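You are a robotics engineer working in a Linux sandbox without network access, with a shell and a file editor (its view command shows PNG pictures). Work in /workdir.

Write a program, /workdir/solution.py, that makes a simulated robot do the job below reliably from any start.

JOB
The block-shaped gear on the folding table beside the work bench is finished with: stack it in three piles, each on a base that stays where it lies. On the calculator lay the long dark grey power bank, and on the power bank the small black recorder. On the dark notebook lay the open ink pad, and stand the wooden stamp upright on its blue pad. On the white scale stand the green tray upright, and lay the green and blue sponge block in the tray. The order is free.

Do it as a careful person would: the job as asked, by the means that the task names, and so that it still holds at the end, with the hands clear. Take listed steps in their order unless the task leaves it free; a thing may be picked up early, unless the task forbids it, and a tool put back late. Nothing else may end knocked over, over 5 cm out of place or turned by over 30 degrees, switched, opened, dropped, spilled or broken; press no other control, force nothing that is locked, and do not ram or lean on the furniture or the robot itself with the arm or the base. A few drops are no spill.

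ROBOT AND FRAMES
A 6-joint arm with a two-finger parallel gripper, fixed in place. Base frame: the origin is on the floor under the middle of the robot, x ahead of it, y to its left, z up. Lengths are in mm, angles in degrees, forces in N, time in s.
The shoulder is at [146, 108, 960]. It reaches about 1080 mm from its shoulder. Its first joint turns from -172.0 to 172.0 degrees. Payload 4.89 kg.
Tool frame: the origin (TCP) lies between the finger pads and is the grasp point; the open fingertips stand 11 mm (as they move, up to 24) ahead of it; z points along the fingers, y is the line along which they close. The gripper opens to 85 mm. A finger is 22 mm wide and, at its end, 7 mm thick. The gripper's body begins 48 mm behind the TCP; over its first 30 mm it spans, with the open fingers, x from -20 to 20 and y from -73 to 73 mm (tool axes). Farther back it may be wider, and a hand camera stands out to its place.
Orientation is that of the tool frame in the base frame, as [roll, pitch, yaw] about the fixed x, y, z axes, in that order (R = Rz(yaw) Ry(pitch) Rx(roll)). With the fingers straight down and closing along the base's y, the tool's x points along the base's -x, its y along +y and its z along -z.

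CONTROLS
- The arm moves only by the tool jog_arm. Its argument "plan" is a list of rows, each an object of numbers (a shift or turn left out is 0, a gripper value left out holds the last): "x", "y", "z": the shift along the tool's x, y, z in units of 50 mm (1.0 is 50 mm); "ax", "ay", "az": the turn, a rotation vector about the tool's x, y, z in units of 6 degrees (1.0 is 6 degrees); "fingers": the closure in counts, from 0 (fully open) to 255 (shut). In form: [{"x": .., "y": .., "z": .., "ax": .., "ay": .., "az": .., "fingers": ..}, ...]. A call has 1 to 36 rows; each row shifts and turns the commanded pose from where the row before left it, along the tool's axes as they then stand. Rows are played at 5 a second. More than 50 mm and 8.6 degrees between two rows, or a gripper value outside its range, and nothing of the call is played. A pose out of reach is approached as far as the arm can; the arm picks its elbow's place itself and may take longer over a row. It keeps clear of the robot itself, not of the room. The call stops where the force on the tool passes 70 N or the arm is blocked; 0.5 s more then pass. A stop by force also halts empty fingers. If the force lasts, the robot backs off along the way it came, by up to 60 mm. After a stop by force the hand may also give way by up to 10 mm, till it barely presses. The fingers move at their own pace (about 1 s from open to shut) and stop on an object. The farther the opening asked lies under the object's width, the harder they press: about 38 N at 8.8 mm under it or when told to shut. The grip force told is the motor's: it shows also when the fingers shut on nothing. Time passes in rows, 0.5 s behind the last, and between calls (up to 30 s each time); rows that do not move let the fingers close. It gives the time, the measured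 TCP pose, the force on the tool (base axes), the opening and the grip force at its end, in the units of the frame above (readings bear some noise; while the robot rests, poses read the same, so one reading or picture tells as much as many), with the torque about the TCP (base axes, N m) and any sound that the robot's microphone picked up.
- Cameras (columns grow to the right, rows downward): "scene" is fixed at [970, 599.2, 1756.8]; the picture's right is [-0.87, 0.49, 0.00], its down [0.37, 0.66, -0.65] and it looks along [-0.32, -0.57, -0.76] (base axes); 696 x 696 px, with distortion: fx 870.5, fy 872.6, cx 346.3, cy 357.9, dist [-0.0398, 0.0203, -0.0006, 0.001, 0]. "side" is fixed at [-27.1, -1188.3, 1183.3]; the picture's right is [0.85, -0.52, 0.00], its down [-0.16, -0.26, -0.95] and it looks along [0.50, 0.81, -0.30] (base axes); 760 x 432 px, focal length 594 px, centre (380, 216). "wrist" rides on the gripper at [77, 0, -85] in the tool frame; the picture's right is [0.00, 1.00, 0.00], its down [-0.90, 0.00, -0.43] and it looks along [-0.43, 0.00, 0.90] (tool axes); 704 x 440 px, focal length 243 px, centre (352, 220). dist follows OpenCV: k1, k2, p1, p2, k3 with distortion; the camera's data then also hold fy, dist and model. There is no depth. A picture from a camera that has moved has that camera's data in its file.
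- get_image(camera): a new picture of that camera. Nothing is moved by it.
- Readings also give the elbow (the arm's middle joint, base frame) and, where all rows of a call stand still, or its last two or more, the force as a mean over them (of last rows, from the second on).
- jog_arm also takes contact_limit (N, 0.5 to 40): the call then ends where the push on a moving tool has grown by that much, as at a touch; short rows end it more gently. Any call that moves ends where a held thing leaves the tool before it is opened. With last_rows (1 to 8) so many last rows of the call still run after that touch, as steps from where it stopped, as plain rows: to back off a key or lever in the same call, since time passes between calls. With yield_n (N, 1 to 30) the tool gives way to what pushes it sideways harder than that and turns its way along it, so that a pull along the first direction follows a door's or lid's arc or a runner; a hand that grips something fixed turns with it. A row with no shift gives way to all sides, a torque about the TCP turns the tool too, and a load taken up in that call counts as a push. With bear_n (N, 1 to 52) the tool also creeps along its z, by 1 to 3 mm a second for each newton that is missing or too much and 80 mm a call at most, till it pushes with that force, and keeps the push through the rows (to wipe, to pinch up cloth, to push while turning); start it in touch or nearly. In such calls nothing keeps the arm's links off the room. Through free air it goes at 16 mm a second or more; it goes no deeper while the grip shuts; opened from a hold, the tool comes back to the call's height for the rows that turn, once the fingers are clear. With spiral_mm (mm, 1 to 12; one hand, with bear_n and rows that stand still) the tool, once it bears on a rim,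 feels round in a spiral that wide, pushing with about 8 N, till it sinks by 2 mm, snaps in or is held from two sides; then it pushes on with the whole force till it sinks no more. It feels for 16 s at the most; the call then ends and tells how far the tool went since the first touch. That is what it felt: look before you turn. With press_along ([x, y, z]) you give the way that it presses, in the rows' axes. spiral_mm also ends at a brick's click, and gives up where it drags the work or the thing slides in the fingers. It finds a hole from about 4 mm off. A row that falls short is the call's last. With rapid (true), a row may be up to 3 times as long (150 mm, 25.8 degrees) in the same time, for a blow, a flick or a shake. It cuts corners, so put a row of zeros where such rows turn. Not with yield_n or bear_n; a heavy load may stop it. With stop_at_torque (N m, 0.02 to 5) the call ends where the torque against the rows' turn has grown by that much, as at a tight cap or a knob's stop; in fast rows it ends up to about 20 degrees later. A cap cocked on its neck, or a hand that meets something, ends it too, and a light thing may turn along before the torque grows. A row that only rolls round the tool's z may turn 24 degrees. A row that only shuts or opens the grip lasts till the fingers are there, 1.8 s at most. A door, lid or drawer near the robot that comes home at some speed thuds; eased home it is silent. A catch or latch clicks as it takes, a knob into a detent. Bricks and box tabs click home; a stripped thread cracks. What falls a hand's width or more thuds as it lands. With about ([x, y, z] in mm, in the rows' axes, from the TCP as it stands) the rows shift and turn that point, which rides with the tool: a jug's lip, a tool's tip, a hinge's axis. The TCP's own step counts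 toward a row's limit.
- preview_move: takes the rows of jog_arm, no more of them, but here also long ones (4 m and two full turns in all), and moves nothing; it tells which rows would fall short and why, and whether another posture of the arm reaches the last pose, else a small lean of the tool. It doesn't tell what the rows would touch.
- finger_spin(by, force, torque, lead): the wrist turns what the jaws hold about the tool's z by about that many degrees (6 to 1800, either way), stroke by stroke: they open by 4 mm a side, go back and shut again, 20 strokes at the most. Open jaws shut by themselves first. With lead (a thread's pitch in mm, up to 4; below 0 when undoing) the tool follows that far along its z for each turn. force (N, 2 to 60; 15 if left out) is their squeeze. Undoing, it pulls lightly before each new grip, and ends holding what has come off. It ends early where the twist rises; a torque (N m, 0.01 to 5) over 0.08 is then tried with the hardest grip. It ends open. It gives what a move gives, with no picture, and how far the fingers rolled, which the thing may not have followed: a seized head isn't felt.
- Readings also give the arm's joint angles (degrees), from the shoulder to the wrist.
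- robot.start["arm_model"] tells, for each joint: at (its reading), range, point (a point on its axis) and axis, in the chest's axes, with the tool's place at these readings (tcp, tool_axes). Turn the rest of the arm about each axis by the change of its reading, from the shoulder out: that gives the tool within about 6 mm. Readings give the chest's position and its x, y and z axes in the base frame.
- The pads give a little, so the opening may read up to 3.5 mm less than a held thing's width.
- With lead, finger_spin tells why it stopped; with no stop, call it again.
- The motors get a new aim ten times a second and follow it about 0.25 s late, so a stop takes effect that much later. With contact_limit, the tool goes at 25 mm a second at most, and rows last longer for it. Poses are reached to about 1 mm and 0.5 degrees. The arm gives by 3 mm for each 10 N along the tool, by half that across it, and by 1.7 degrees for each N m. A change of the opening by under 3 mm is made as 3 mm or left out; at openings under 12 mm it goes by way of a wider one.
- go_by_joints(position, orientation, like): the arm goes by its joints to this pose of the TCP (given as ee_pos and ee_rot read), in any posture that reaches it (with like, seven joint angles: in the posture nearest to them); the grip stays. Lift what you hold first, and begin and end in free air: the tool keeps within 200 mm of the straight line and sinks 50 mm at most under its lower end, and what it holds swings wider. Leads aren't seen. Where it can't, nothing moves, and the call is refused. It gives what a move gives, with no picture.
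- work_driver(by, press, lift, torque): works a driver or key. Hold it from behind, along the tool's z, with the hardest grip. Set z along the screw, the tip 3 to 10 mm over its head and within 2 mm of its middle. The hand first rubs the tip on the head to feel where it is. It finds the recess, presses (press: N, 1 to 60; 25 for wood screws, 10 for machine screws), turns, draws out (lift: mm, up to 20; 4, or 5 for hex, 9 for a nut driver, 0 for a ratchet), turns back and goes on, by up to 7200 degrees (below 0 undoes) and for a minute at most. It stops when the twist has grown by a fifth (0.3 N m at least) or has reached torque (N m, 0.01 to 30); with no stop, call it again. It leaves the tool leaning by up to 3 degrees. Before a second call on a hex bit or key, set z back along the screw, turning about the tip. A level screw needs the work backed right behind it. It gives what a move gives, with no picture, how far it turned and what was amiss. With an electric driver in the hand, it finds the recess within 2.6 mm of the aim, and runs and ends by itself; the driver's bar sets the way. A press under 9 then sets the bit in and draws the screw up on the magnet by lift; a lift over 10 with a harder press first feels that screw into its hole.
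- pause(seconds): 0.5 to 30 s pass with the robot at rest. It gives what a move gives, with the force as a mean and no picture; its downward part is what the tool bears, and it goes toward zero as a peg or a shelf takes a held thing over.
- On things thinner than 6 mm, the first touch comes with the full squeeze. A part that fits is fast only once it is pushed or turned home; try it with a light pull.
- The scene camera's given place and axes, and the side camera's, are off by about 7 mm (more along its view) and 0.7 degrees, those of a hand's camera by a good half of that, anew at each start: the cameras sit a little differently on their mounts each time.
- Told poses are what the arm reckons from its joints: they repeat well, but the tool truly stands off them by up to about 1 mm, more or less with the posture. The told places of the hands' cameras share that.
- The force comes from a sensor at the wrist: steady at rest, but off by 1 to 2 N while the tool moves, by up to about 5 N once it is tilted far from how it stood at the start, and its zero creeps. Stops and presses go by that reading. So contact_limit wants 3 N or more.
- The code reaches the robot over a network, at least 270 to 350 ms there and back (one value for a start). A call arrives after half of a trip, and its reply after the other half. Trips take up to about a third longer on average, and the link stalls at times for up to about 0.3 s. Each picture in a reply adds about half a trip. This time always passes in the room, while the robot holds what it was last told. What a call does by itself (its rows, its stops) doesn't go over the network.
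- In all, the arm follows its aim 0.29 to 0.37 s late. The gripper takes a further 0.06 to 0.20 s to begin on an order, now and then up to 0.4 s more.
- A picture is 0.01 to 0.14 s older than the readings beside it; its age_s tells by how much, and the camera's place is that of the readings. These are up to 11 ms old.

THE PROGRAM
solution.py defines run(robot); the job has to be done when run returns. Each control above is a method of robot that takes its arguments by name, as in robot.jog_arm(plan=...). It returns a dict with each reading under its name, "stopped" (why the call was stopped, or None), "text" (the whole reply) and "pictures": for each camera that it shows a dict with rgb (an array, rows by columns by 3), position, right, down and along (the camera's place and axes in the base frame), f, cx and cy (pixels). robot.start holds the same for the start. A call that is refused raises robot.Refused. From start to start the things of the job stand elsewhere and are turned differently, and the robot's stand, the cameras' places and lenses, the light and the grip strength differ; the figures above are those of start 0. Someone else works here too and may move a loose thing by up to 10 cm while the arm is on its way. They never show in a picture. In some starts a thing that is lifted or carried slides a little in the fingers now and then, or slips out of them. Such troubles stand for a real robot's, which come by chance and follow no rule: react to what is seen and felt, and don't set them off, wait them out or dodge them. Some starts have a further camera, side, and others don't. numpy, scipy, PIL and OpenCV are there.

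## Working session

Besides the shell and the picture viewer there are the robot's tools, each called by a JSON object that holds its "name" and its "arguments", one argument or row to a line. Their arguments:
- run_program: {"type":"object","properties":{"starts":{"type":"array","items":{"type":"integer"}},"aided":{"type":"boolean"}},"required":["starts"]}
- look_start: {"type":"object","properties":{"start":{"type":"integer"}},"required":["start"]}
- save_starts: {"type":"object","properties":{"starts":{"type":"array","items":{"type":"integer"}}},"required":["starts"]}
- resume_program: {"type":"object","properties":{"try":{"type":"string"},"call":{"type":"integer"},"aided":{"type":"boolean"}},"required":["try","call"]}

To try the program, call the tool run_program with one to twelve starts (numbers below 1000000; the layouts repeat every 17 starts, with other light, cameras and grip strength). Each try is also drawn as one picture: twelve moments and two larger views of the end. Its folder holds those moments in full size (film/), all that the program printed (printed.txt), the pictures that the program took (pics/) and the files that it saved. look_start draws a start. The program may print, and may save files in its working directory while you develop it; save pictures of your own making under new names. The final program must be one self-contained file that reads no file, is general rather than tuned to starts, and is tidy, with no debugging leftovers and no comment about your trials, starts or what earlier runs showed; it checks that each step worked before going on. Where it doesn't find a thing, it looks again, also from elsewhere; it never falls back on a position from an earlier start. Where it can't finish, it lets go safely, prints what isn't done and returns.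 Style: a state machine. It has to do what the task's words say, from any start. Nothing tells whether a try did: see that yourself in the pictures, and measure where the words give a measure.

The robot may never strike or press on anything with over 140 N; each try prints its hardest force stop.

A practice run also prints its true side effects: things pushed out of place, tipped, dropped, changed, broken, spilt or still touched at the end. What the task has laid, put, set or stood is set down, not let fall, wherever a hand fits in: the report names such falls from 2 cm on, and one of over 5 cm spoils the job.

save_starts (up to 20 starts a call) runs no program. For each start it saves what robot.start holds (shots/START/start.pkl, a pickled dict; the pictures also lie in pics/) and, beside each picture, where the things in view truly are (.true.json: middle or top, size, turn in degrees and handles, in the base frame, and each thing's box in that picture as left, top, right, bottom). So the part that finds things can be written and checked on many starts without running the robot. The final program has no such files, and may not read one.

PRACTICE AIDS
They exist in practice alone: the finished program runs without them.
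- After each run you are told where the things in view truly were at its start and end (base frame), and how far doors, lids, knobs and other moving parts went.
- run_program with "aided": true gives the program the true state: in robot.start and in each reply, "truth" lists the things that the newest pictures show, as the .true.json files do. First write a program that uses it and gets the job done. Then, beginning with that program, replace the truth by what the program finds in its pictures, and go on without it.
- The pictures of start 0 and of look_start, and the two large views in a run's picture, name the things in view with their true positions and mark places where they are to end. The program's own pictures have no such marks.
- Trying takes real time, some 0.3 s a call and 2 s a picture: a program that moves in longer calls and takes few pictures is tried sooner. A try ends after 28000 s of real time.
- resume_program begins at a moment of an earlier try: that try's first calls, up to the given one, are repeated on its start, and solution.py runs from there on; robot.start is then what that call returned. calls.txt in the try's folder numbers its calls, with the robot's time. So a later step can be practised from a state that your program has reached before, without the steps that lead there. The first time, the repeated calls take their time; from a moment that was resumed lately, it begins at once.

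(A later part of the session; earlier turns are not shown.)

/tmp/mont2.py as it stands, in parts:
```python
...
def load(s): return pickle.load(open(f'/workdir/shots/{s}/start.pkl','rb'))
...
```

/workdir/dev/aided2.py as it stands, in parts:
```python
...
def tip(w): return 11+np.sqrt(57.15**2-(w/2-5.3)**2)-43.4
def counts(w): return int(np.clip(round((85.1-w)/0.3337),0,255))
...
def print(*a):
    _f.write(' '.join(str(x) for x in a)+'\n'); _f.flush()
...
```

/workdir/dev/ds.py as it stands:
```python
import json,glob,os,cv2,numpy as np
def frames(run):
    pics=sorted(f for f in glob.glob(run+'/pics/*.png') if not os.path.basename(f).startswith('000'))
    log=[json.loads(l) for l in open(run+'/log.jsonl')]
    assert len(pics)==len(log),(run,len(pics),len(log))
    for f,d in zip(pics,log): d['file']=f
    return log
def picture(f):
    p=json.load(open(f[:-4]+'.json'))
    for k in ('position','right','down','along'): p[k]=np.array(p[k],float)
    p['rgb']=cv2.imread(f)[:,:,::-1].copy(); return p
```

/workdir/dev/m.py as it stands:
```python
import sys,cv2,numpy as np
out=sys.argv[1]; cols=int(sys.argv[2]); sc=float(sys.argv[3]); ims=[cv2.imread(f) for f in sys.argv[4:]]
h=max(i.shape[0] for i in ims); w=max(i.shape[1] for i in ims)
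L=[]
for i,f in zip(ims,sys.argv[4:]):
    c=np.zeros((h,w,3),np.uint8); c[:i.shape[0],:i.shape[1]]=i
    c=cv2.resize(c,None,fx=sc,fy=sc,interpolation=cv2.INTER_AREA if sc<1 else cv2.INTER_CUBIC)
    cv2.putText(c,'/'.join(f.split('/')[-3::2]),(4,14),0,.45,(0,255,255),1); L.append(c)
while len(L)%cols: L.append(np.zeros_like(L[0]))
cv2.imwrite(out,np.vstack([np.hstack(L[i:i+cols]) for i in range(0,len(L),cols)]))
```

```bash
cd /workdir; cat > dev/selfcal.py <<'E'
# development only: hand-eye error of a run from feature matches between its wrist pictures
import sys,json,glob,os,numpy as np,cv2
sys.path.insert(0,'/workdir/dev')
from ds import *
from scipy.spatial.transform import Rotation as Rot
from scipy.optimize import least_squares
def axes(p):
    A=np.stack([p['right'],p['down'],p['along']],1); u,s,v=np.linalg.svd(A); return u@v
def corr(p,c):
    A=axes(p); return p['position']+A@c[:3], A@Rot.from_rotvec(np.radians(c[3:])).as_matrix()
def calib(files):
    P=[picture(f) for f in files]; sift=cv2.SIFT_create(contrastThreshold=0.02); K=[]
    for p in P:
        g=cv2.cvtColor(p['rgb'],cv2.COLOR_RGB2GRAY); m=np.full(g.shape,255,np.uint8); m[255:]=0
        k,d=sift.detectAndCompute(g,m); K.append((np.array([x.pt for x in k])+0.5-0.25,d))
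    M=[]
    for i in range(len(P)):
        for j in range(i+1,len(P)):
            if np.linalg.norm(P[i]['position']-P[j]['position'])<15: continue
            ms=cv2.BFMatcher().knnMatch(K[i][1],K[j][1],k=2)
            for a,b in ms:
                if a.distance<.7*b.distance: M.append((i,j,*K[i][0][a.queryIdx],*K[j][0][a.trainIdx]))
    M=np.array(M); I=M[:,0].astype(int); J=M[:,1].astype(int); f=P[0]['f']
    def res(c,full=False):
        C=[corr(p,c) for p in P]; O=np.array([x[0] for x in C]); A=np.array([x[1] for x in C])
        def ray(I,uv):
            r=np.c_[(uv-[352,220])/f,np.ones(len(uv))]; r=np.einsum('nij,nj->ni',A[I],r); return r/np.linalg.norm(r,axis=1)[:,None]
        a,b=ray(I,M[:,2:4]),ray(J,M[:,4:6]); n=np.cross(a,b); nn=np.linalg.norm(n,axis=1); d=O[J]-O[I]
        e=(d*n).sum(1)/nn; t=(np.cross(d,b)*n).sum(1)/nn**2; X=O[I]+t[:,None]*a
        return (e,X,nn) if full else e
    e,X,nn=res(np.zeros(6),True); ok=(abs(e)<15)&(X[:,2]>670)&(X[:,2]<800)&(nn>.1)
    M,I,J=M[ok],I[ok],J[ok]
    r=least_squares(lambda c:np.r_[res(c),c/[4,4,4,.4,.4,.4]*.7],np.zeros(6),loss='cauchy',f_scale=.7)
    e,X,nn=res(r.x,True); print(len(e),np.median(abs(e)),np.round(r.x,2),np.round(np.sqrt(np.diag(np.linalg.inv(r.jac.T@r.jac)))*.7,2))
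    return r.x
if __name__=='__main__':
    for run in sys.argv[1:]:
        fs=sorted(glob.glob(run+'/pics/*wrist.png')); print(run); calib(fs[:60])
E
python3 dev/selfcal.py runs/002_start0 runs/004_start0 runs/005_start*
```

```text
runs/002_start0
184 0.3421140213483714 [-3.32 -3.25 -2.48 -0.52  0.16 -0.06] [0.43 1.08 1.34 0.05 0.03 0.03]
runs/004_start0
1374 0.39572044444836385 [-3.44 -2.97 -2.49 -0.48  0.24 -0.03] [0.13 1.68 3.53 0.02 0.02 0.01]
runs/005_start1
2014 0.4147121594433888 [-5.49  0.71 -7.7  -0.07  0.06  0.16] [0.11 0.37 0.75 0.02 0.03 0.02]
runs/005_start2
3125 0.7727397613498067 [ 2.94  0.7   2.2  -0.14 -0.29  0.42] [0.12 0.3  0.56 0.02 0.02 0.02]
runs/005_start3
3805 1.195685277269971 [ 1.12 -2.9  -5.19 -0.2   0.21  0.08] [0.1  0.31 0.64 0.02 0.02 0.01]
runs/005_start4
819 0.6718172020777364 [-1.65 -2.85  1.14 -0.35 -0.23 -0.17] [0.2  0.74 1.4  0.04 0.04 0.03]
runs/005_start5
1356 0.634049676130418 [ 6.66 -2.52 -4.4  -0.01 -0.06  0.29] [0.15 0.51 0.91 0.03 0.03 0.02]
runs/005_start6
1748 0.49923041899014975 [-2.97 -0.08  6.59  0.37 -0.02 -0.25] [0.11 0.38 0.73 0.02 0.03 0.02]
```

```bash
cd /workdir; cat > dev/rect.py <<'E'
import sys; sys.path.insert(0,'/workdir/dev')
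from selfcal import *
def rect(f,cal,c,yaw,z,hw,hh,s=3):
    p=picture(f); O,A=corr(p,np.array(cal))
    u,v=np.meshgrid(np.arange(-hw*s,hw*s)/s,-np.arange(-hh*s,hh*s)/s); a=np.radians(yaw)
    X=np.stack([c[0]+u*np.cos(a)-v*np.sin(a),c[1]+u*np.sin(a)+v*np.cos(a),z+0*u if not callable(z) else z(u,v)],-1); q=(X-O)@A
    im=cv2.remap(p['rgb'][:,:,::-1],(q[...,0]/q[...,2]*p['f']+351.5).astype('f'),(q[...,1]/q[...,2]*p['f']+219.5).astype('f'),cv2.INTER_CUBIC)
    for k in range(-200,200,10):
        for j in range(-200,200,10):
            cv2.circle(im,(int((k+hw)*s),int((hh-j)*s)),2 if k%50==0 and j%50==0 else 1,(0,0,255) if k==0 or j==0 else (255,0,255),-1)
    return im
def tile(ims,out,W=1800):
    can=np.zeros((3000,W,3),np.uint8); x=y=h=0
    for i in ims:
        if x+i.shape[1]>W: x=0;y+=h;h=0
        can[y:y+i.shape[0],x:x+i.shape[1]]=i; x+=i.shape[1]+4; h=max(h,i.shape[0]+4)
    cv2.imwrite(out,can[:y+h])
if __name__=='__main__':
    cal=[-3.4,-3.1,-2.5,-0.5,0.2,-0.04]; d='runs/002_start0/pics/%03d_wrist.png'
    tile([rect(d%26,cal,(540,-10),0,728,50,92),rect(d%21,cal,(549,-155),0,730,42,55),rect(d%24,cal,(690,-100),0,lambda u,v:715.7+v*.054,60,82),rect(d%5,cal,(585,-530),66,714,65,85),rect(d%16,cal,(570,-368),27.5,732,42,55),
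      rect(d%19,cal,(700,-300),-90,735,80,65),rect(d%47,cal,(700,120),0,718,95,120,2.5),rect(d%49,cal,(900,100),-90,713,90,115,2.5),rect(d%29,cal,(546,172),-17,722,40,30,5)],'/tmp/v/a.png',1750)
E
python3 dev/rect.py
```

```text
(no output)
```

View /tmp/v/a.png

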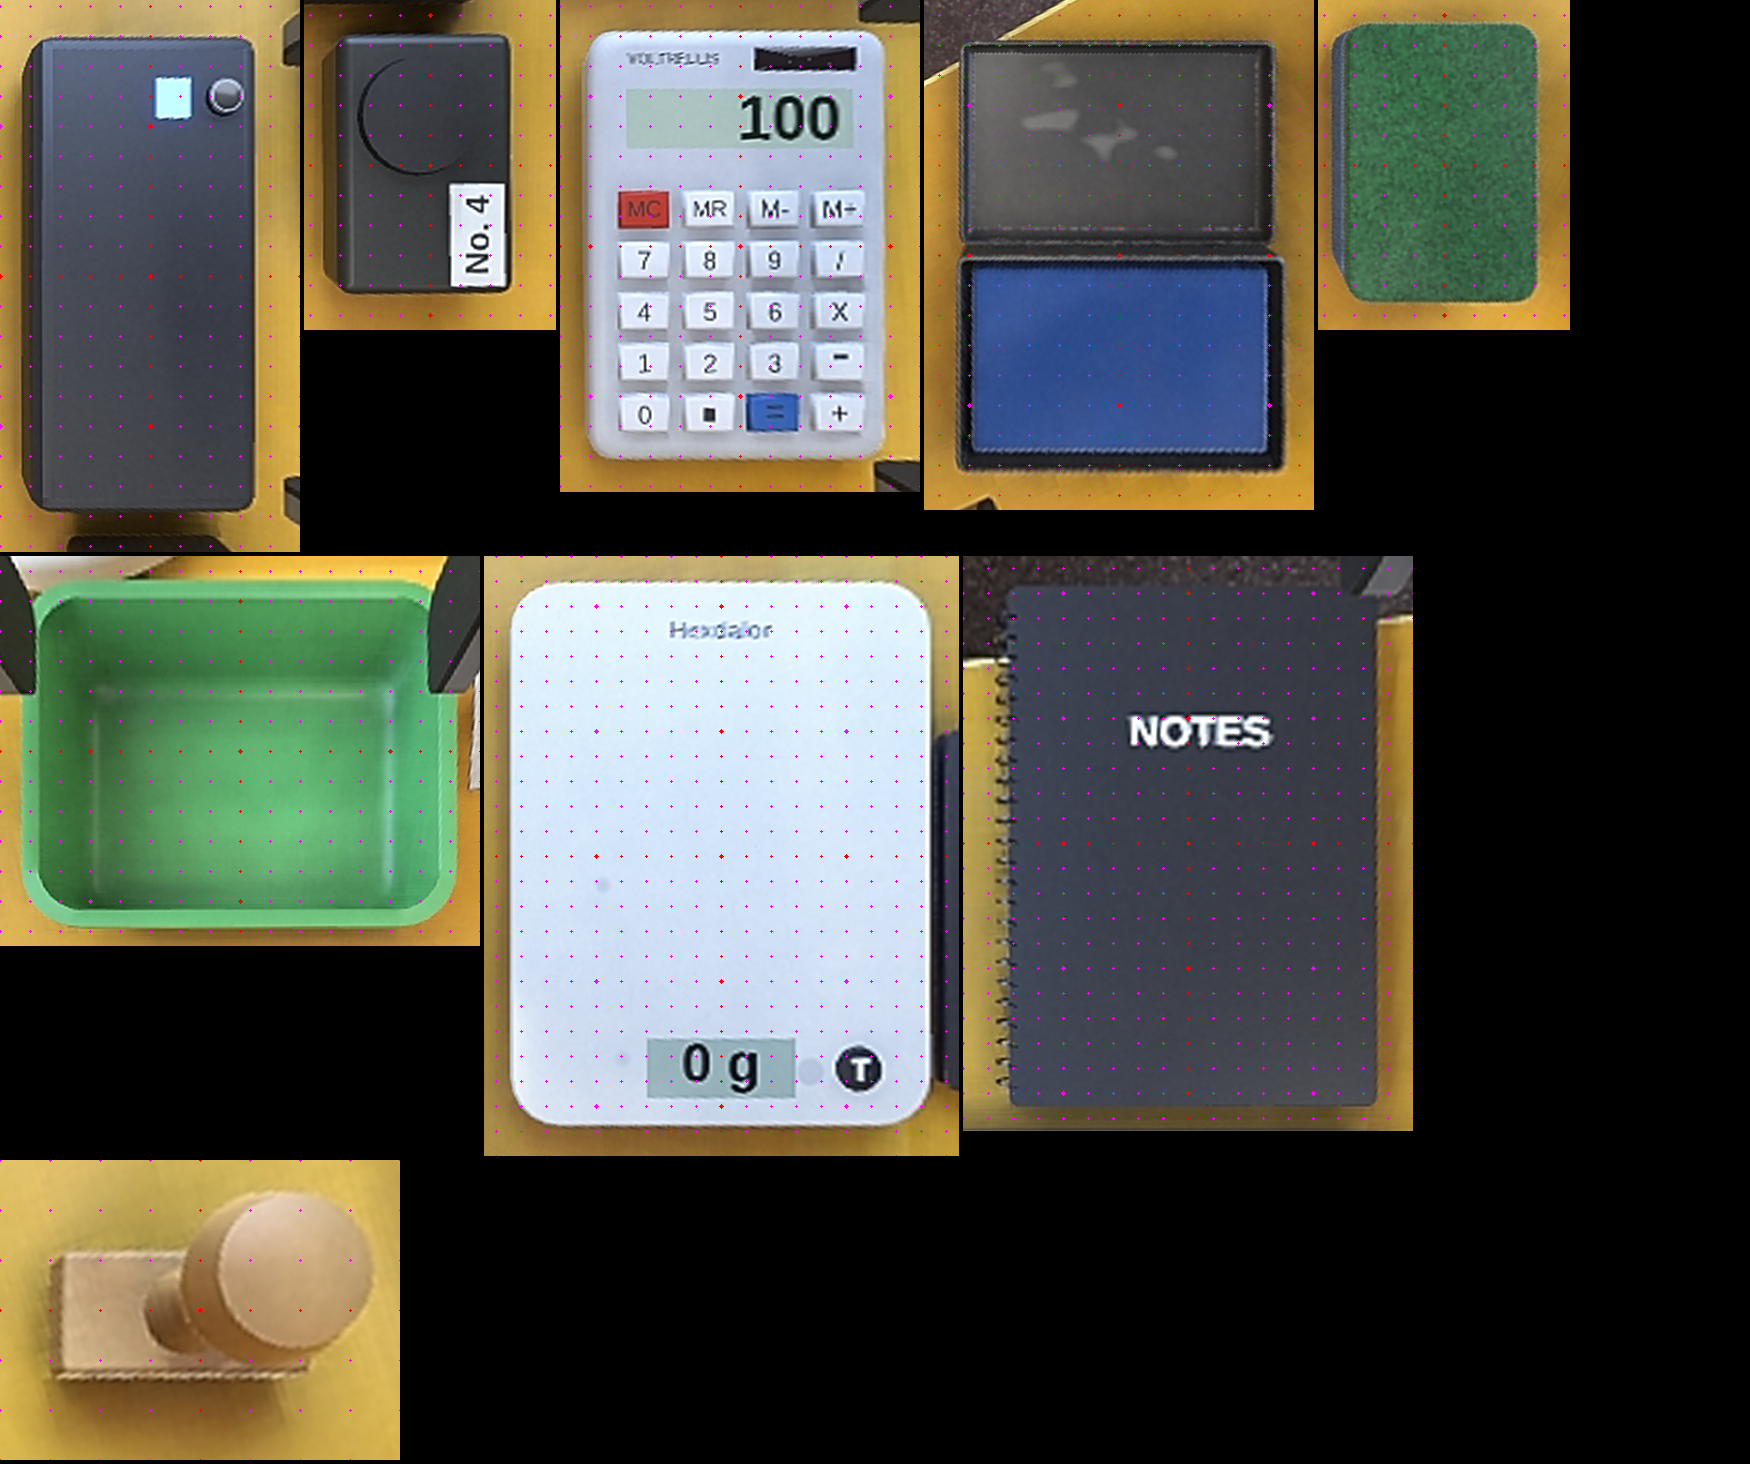

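```bash
cd /workdir; cat > dev/cals.py <<'E'
CAL={'002_start0':[-3.4,-3.1,-2.5,-0.5,0.2,-0.04],'004_start0':[-3.4,-3.1,-2.5,-0.5,0.2,-0.04],'005_start1':[-5.49,0.71,-7.7,-0.07,0.06,0.16],'005_start2':[2.94,0.7,2.2,-0.14,-0.29,0.42],'005_start3':[1.12,-2.9,-5.19,-0.2,0.21,0.08],'005_start4':[-1.65,-2.85,1.14,-0.35,-0.23,-0.17],'005_start5':[6.66,-2.52,-4.4,-0.01,-0.06,0.29],'005_start6':[-2.97,-0.08,6.59,0.37,-0.02,-0.25]}
E
cat > dev/col.py <<'E'
import sys,pickle; sys.path.insert(0,'/workdir/dev')
from selfcal import *
from cals import CAL
rng=np.random.default_rng(0)
REG={'bank':('power bank',(-30,30,-70,45),28),'rec':('small recorder',(-22,0,-38,38),30),'label':('small recorder',(8,10,-38,-8),30),'note':('notebook',(-60,65,-90,25),13),'lid':('ink pad',(-45,45,10,65),2),'pad':('ink pad',(-42,42,-58,-12),14),
'calc':('calculator',(-42,42,22,28),17),'red':('calculator',(-36,-28,10,15),19),'bkey':('calculator',(7,15,-58,-53),16),'scale':('kitchen scale pan_top',(-65,65,-60,60),0),'tray':('green parts tray',(-55,55,-40,40),33),'sponge':('sponge',(-22,22,-38,38),32),'knob':('rubber stamp',(-7,7,-7,7),68),'block':('rubber stamp',(-22,-14,-9,9),20),'disp':('power bank',(5,10,57,62),28)}
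S={k:[] for k in list(REG)+['table','shadow']}
def add(k,X,O,A,p):
    q=(X-O)@A; uv=q[:,:2]/q[:,2:]*p['f']+[352,220]; ok=(q[:,2]>0)&(uv[:,0]>0)&(uv[:,0]<703)&(uv[:,1]>0)&(uv[:,1]<255)
    if ok.sum()>5: S[k].append(np.median(p['rgb'][uv[ok,1].astype(int),uv[ok,0].astype(int)],0) if k not in ('table','shadow') else p['rgb'][uv[ok,1].astype(int),uv[ok,0].astype(int)][:5])
for run,cal in CAL.items():
    if not os.path.exists(f'runs/{run}/log.jsonl'): continue
    for d in frames('runs/'+run):
        if d['cam']!='wrist' or d['tag'].split()[0] not in('survey','hover','near'): continue
        p=picture(d['file']); O,A=corr(p,np.array(cal)); T={t['name']+('_top' if 'top' in t else ''):t for t in d['truth']}
        for k,(n,(a,b,c,e),z) in REG.items():
            if n not in T: continue
            t=T[n]; cen=np.array(t.get('centre',t.get('top'))); yaw=np.radians(t.get('yaw',0)); z0=t['foot_top_z'][0] if 'foot_top_z' in t else (cen[2] if 'top' in t else t['top_z']-32)
            if k in('sponge',): a,b,c,e=-18,18,-18,18
            if (z0>702 and k!='scale') or (k in('scale','note','calc','red','bkey') and d['tag']!='survey'): continue
            u,v=rng.uniform(a,b,30),rng.uniform(c,e,30)
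            add(k,np.c_[cen[0]+u*np.cos(yaw)-v*np.sin(yaw),cen[1]+u*np.sin(yaw)+v*np.cos(yaw),z0+z+0*u],O,A,p)
for k,v in S.items():
    if not v: continue
    v=np.vstack(v).astype('f')/255; h=cv2.cvtColor(v[None],cv2.COLOR_RGB2HSV)[0]
    pc=lambda x:np.round(np.percentile(x,[1,10,50,90,99]),2).tolist()
    print(k.ljust(7),len(v),'H',np.round(pc(h[:,0])),'S',pc(h[:,1]),'V',pc(h[:,2]))
E
python3 dev/col.py; python3 - <<'E'
import sys; sys.path.insert(0,'/workdir/dev')
from ds import *
fs=[]
for s in (1,2,3,4,5,6):
    F=frames(f'/workdir/runs/005_start{s}'); fs.append([d['file'] for d in F if d['tag']=='survey'][2])
os.system('python3 /workdir/dev/m.py /tmp/v/a.png 2 1 '+' '.join(fs))
E
```

```text
bank    43 H [214. 217. 225. 246. 300.] S [0.04, 0.09, 0.18, 0.26, 0.34] V [0.25, 0.29, 0.37, 0.71, 0.77]
rec     62 H [  0.  20. 222. 250. 336.] S [0.01, 0.04, 0.07, 0.18, 0.24] V [0.18, 0.21, 0.3, 0.41, 0.56]
label   57 H [  0.   0. 215. 334. 353.] S [0.0, 0.0, 0.03, 0.1, 0.12] V [0.36, 0.59, 0.95, 1.0, 1.0]
note    7 H [217. 222. 229. 238. 246.] S [0.12, 0.13, 0.16, 0.23, 0.27] V [0.22, 0.25, 0.29, 0.31, 0.31]
lid     29 H [  0.   0.  43. 330. 345.] S [0.02, 0.03, 0.04, 0.07, 0.11] V [0.28, 0.3, 0.37, 0.45, 0.51]
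pad     29 H [220. 220. 222. 223. 224.] S [0.51, 0.53, 0.64, 0.67, 0.69] V [0.55, 0.59, 0.64, 0.68, 0.72]
calc    28 H [ 49. 195. 222. 241. 253.] S [0.0, 0.02, 0.11, 0.16, 0.21] V [0.69, 0.82, 0.95, 0.99, 1.0]
red     22 H [  0.   1. 167. 359. 359.] S [0.29, 0.3, 0.58, 0.61, 0.63] V [0.6, 0.63, 0.74, 0.86, 0.95]
bkey    27 H [217. 218. 220. 221. 222.] S [0.44, 0.46, 0.62, 0.68, 0.69] V [0.58, 0.62, 0.72, 0.85, 0.92]
scale   22 H [  0.   0. 188. 220. 253.] S [0.0, 0.0, 0.03, 0.1, 0.19] V [0.84, 0.96, 1.0, 1.0, 1.0]
tray    40 H [118. 122. 129. 136. 144.] S [0.32, 0.36, 0.4, 0.44, 0.46] V [0.48, 0.53, 0.62, 0.69, 0.74]
sponge  41 H [129. 132. 137. 143. 146.] S [0.27, 0.32, 0.42, 0.46, 0.48] V [0.32, 0.34, 0.39, 0.44, 0.46]
knob    27 H [16. 28. 33. 38. 45.] S [0.06, 0.13, 0.32, 0.43, 0.48] V [0.75, 0.79, 0.87, 0.96, 1.0]
block   33 H [  8.  20.  31.  37. 359.] S [0.07, 0.1, 0.35, 0.46, 0.62] V [0.58, 0.67, 0.83, 0.93, 0.98]
disp    28 H [176. 178. 180. 185. 187.] S [0.11, 0.14, 0.2, 0.27, 0.29] V [0.9, 0.95, 0.99, 1.0, 1.0]
```

View /tmp/v/a.png

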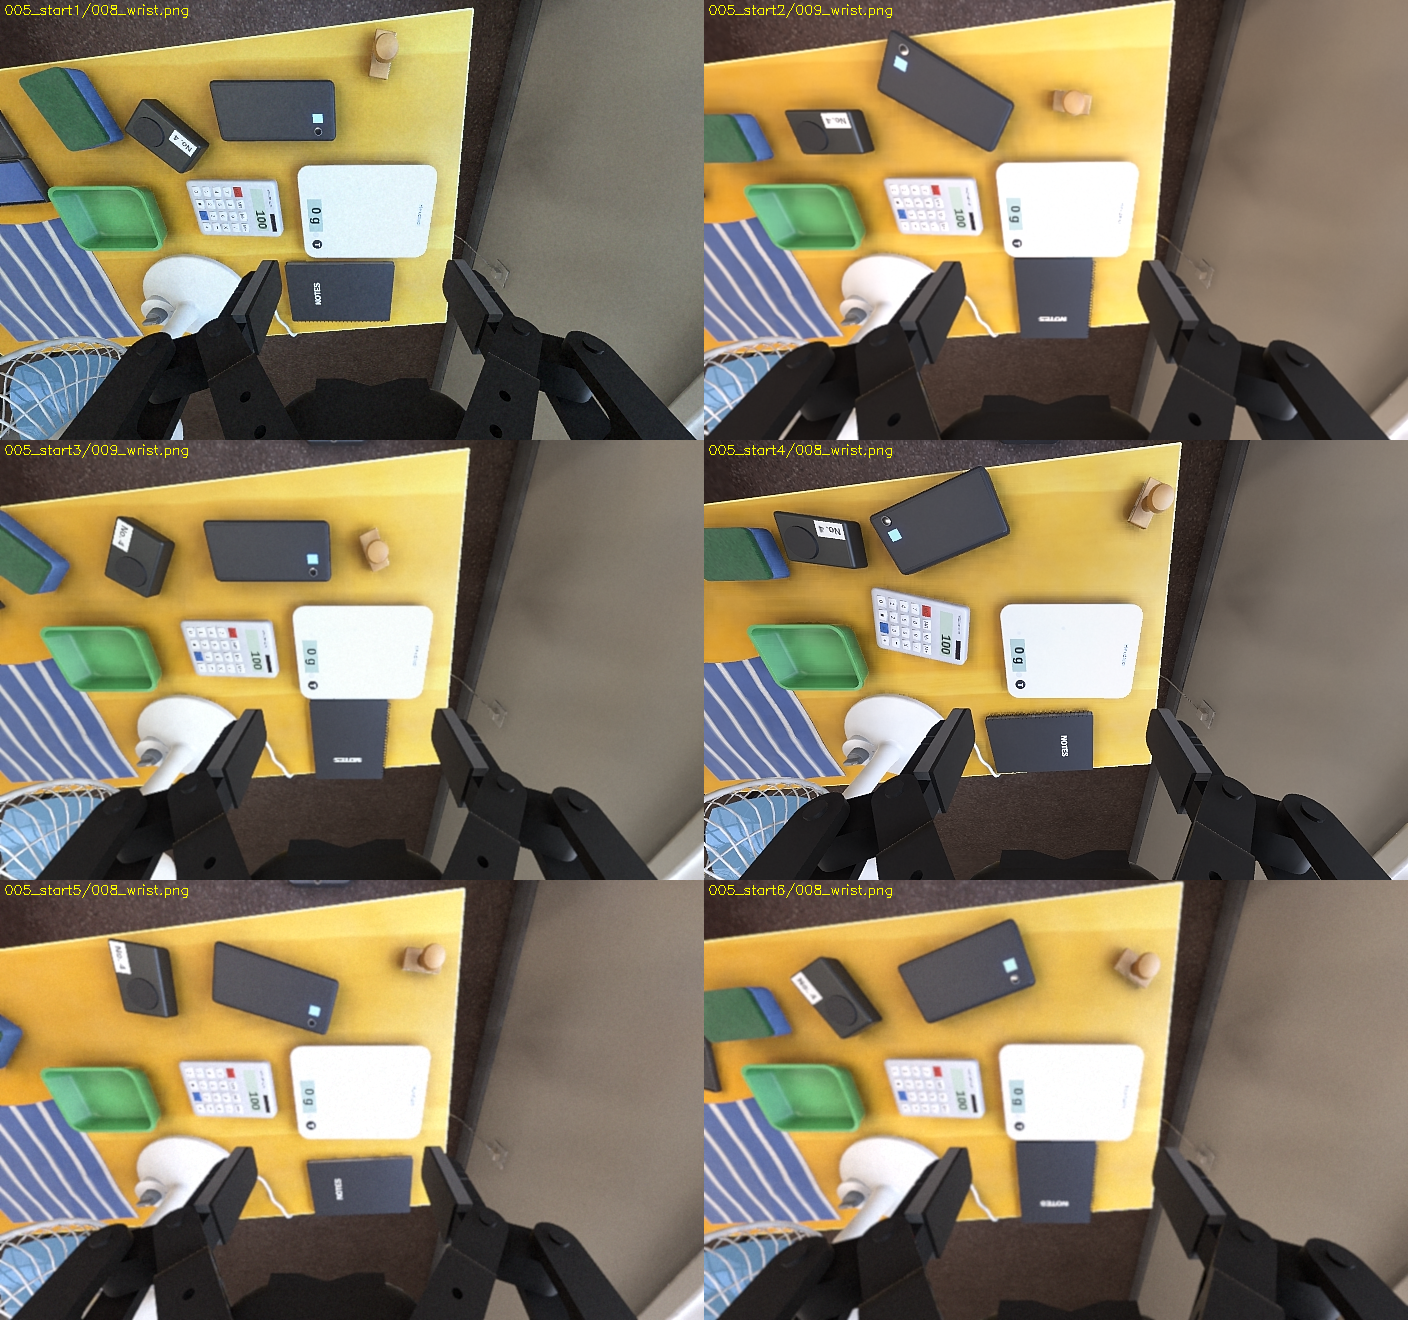

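```bash
cd /workdir
python3 - <<'E'
import pickle
for s in range(17):
    p=pickle.load(open(f'/workdir/shots/{s}/start.pkl','rb'))['pictures']
    print(s,p['scene'].get('model'),p['scene'].get('dist'),p['wrist']['f'],[k for k in p['wrist'] if k in('dist','fy')], end=' | ')
E
cat > dev/p1_geometry.py <<'E'
"""Stacks six things on three bases: calculator, notebook and scale.

The hand camera is calibrated on the fingers, and the things are found by fitting
their shapes to its pictures. Lengths are in mm, angles in degrees, forces in N.
A pose is a 4 x 4 matrix; a thing's origin is the middle of its underside.
"""
from collections import namedtuple
from dataclasses import dataclass, field

import cv2
import numpy as np
from scipy.optimize import linprog
from scipy.sparse import coo_matrix
from scipy.sparse.csgraph import dijkstra
from scipy.spatial.transform import Rotation


# ---------------------------------------------------------------- geometry

def rigid(at=(0, 0, 0), turn=(0, 0, 0)):
    """The pose with this position and this rotation vector."""
    pose = np.eye(4)
    pose[:3, :3] = Rotation.from_rotvec(turn, degrees=True).as_matrix()
    pose[:3, 3] = at
    return pose


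def inverse(pose):
    return np.linalg.inv(pose)


def apply(pose, points):
    return np.asarray(points, float) @ pose[:3, :3].T + pose[:3, 3]


def shifted(pose, by):
    return rigid(by) @ pose


def turn_of(pose):
    return Rotation.from_matrix(pose[:3, :3]).as_rotvec(degrees=True)


def tilt_of(pose):
    return np.degrees(np.arccos(np.clip(pose[2, 2], -1, 1)))


def wrap(angle):
    return (angle + 180) % 360 - 180


def length(vectors):
    return np.linalg.norm(vectors, axis=-1)


def ramp(value, zero, one):
    return np.clip((value - zero) / (one - zero), 0, 1)


def outline(half_x, half_y, radius, z, at=(0, 0), slope=0.0):
    """Points round a rectangle with rounded corners, at height z."""
    steps = 7 if radius > 8 else 4
    angle = np.radians(np.arange(4)[:, None] * 90 + np.linspace(0, 90, steps))
    corner = np.array([[1, 1], [-1, 1], [-1, -1], [1, -1]]) * [half_x - radius, half_y - radius]
    arcs = corner[:, None] + radius * np.stack([np.cos(angle), np.sin(angle)], -1)
    flat = arcs.reshape(-1, 2) + at
    return np.c_[flat, z + slope * flat[:, 1]]


def disc(radius, z, at=(0, 0)):
    angle = np.linspace(0, 2 * np.pi, 16 + int(radius / 3), endpoint=False)
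    return np.c_[at[0] + radius * np.cos(angle), at[1] + radius * np.sin(angle), 0 * angle + z]


def block(x, y, z):
    return np.array([(a, b, c) for a in x for b in y for c in z], float)

E
cat > dev/p2_shapes.py <<'E'

# ---------------------------------------------------------------- the things

TABLE, DARK, WHITE, GREEN, BLUE, RED, WOOD = range(7)

Part = namedtuple("Part", "colour points is_mark")


def solid(colour, *outlines):
    """A convex body spanned by these outlines."""
    return Part(colour, np.vstack(outlines), False)


def mark(colour, points):
    """A flat patch of another colour on a thing's top."""
    return Part(colour, points, True)


WEDGE = 0.054

SHAPES = {
    "calculator": [
        solid(WHITE, outline(50, 72.5, 10, 1), outline(50, 72.5, 10, 13, slope=WEDGE),
              outline(48, 70.5, 9, 15.7, slope=WEDGE)),
        mark(RED, outline(7.5, 5.5, 1, 18.5, (-32, 12), WEDGE)),
        mark(BLUE, outline(7.5, 5.5, 1, 18.5, (11, -55.5), WEDGE)),
        mark(DARK, outline(17, 3.7, 1, 15.7, (22, 62.5), WEDGE))],
    "notebook": [
        solid(DARK, outline(74, 105, 4, 0, (2, 0)), outline(74, 105, 4, 12, (2, 0)))],
    "scale": [
        solid(WHITE, outline(82, 107, 20, 3), outline(85, 110, 20, 14), outline(84, 109, 20, 18)),
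        mark(DARK, disc(9, 19, (55, -85.5)))],
    "power bank": [
        solid(DARK, outline(36, 79.5, 5, 0), outline(39, 82.5, 8, 5), outline(39, 82.5, 8, 23),
              outline(35, 78.5, 4, 28)),
        mark(WHITE, outline(6, 7, 1, 28, (7.7, 59.5)))],
    "recorder": [
        solid(DARK, outline(28, 43, 4, 0), outline(30, 45, 6, 3), outline(30, 45, 6, 26),
              outline(27, 42, 3, 30)),
        mark(WHITE, outline(9.2, 17.2, 1, 30, (15.7, -23.2)))],
    "ink pad": [
        solid(DARK, outline(54.5, 35.5, 3, 0, (0, 37)), outline(54.5, 35.5, 3, 7, (0, 37))),
        solid(DARK, outline(55, 36, 3, 0, (0, -36)), outline(55, 36, 3, 15, (0, -36))),
        mark(BLUE, outline(49, 30, 1, 14, (0, -36)))],
    "stamp": [
        solid(WOOD, outline(26, 14, 1, 2), outline(26, 14, 1, 21)),
        solid(WOOD, disc(7, 21), disc(7, 40)),
        solid(WOOD, disc(7, 40), disc(13.5, 56), disc(14, 62), disc(11.5, 69))],
    "tray": [
        solid(GREEN, outline(62, 47, 14, 0), outline(73, 58, 22, 33), outline(73, 58, 22, 35))],
    "sponge": [
        solid(BLUE, outline(30, 45, 9, 1), outline(30, 45, 9, 24)),
        solid(GREEN, outline(30, 45, 9, 24), outline(30, 45, 9, 32))],
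    "fan": [
        solid(WHITE, disc(95, 2), disc(95, 12), disc(50, 28))],
}

E
cat > /tmp/fanm.py <<'E'
import sys; sys.path.insert(0,'/workdir/dev')
from rect import *
from cals import CAL
d='runs/002_start0/pics/%03d_wrist.png'; cal=CAL['002_start0']
ims=[rect(d%2,cal,(889,-215),0,708,130,130,2),rect(d%47,cal,(889,-215),0,708,130,130,2)]
def crop(f,x,y,w,h,s): return cv2.resize(cv2.imread(f)[y:y+h,x:x+w],None,fx=s,fy=s,interpolation=cv2.INTER_CUBIC)
ims+=[crop(d%26,520,150,184,130,3),crop('runs/002_start0/pics/013_side.png',230,150,300,230,2.2),crop('runs/002_start0/pics/051_side.png',300,0,300,260,2)]
p=pickle.load(open('shots/10/start.pkl','rb'))['pictures']['scene']['rgb'][:,:,::-1]
ims.append(cv2.resize(p[0:160,150:330],None,fx=3,fy=3,interpolation=cv2.INTER_CUBIC))
tile(ims,'/tmp/v/a.png',1800)
E
sed -i '1i import pickle' /tmp/fanm.py; python3 /tmp/fanm.py
```

```text
0 radial [-0.0398  0.0203 -0.0006  0.001   0.    ] 242.6 [] | 1 radial [-0.0398  0.0203 -0.0006  0.001   0.    ] 242.6 [] | 2 radial [-0.0398  0.0203 -0.0006  0.001   0.    ] 242.6 [] | 3 radial [-0.0398  0.0203 -0.0006  0.001   0.    ] 242.6 [] | 4 radial [-0.0398  0.0203 -0.0006  0.001   0.    ] 242.6 [] | 5 radial [-0.0398  0.0203 -0.0006  0.001   0.    ] 242.6 [] | 6 radial [-0.0398  0.0203 -0.0006  0.001   0.    ] 242.6 [] | 7 radial [-0.0398  0.0203 -0.0006  0.001   0.    ] 242.6 [] | 8 radial [-0.0398  0.0203 -0.0006  0.001   0.    ] 242.6 [] | 9 radial [-0.0398  0.0203 -0.0006  0.001   0.    ] 242.6 [] | 10 radial [-0.0398  0.0203 -0.0006  0.001   0.    ] 242.6 [] | 11 radial [-0.0398  0.0203 -0.0006  0.001   0.    ] 242.6 [] | 12 radial [-0.0398  0.0203 -0.0006  0.001   0.    ] 242.6 [] | 13 radial [-0.0398  0.0203 -0.0006  0.001   0.    ] 242.6 [] | 14 radial [-0.0398  0.0203 -0.0006  0.001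   0.    ] 242.6 [] | 15 radial [-0.0398  0.0203 -0.0006  0.001   0.    ] 242.6 [] | 16 radial [-0.0398  0.0203 -0.0006  0.001   0.    ] 242.6 [] | 
```

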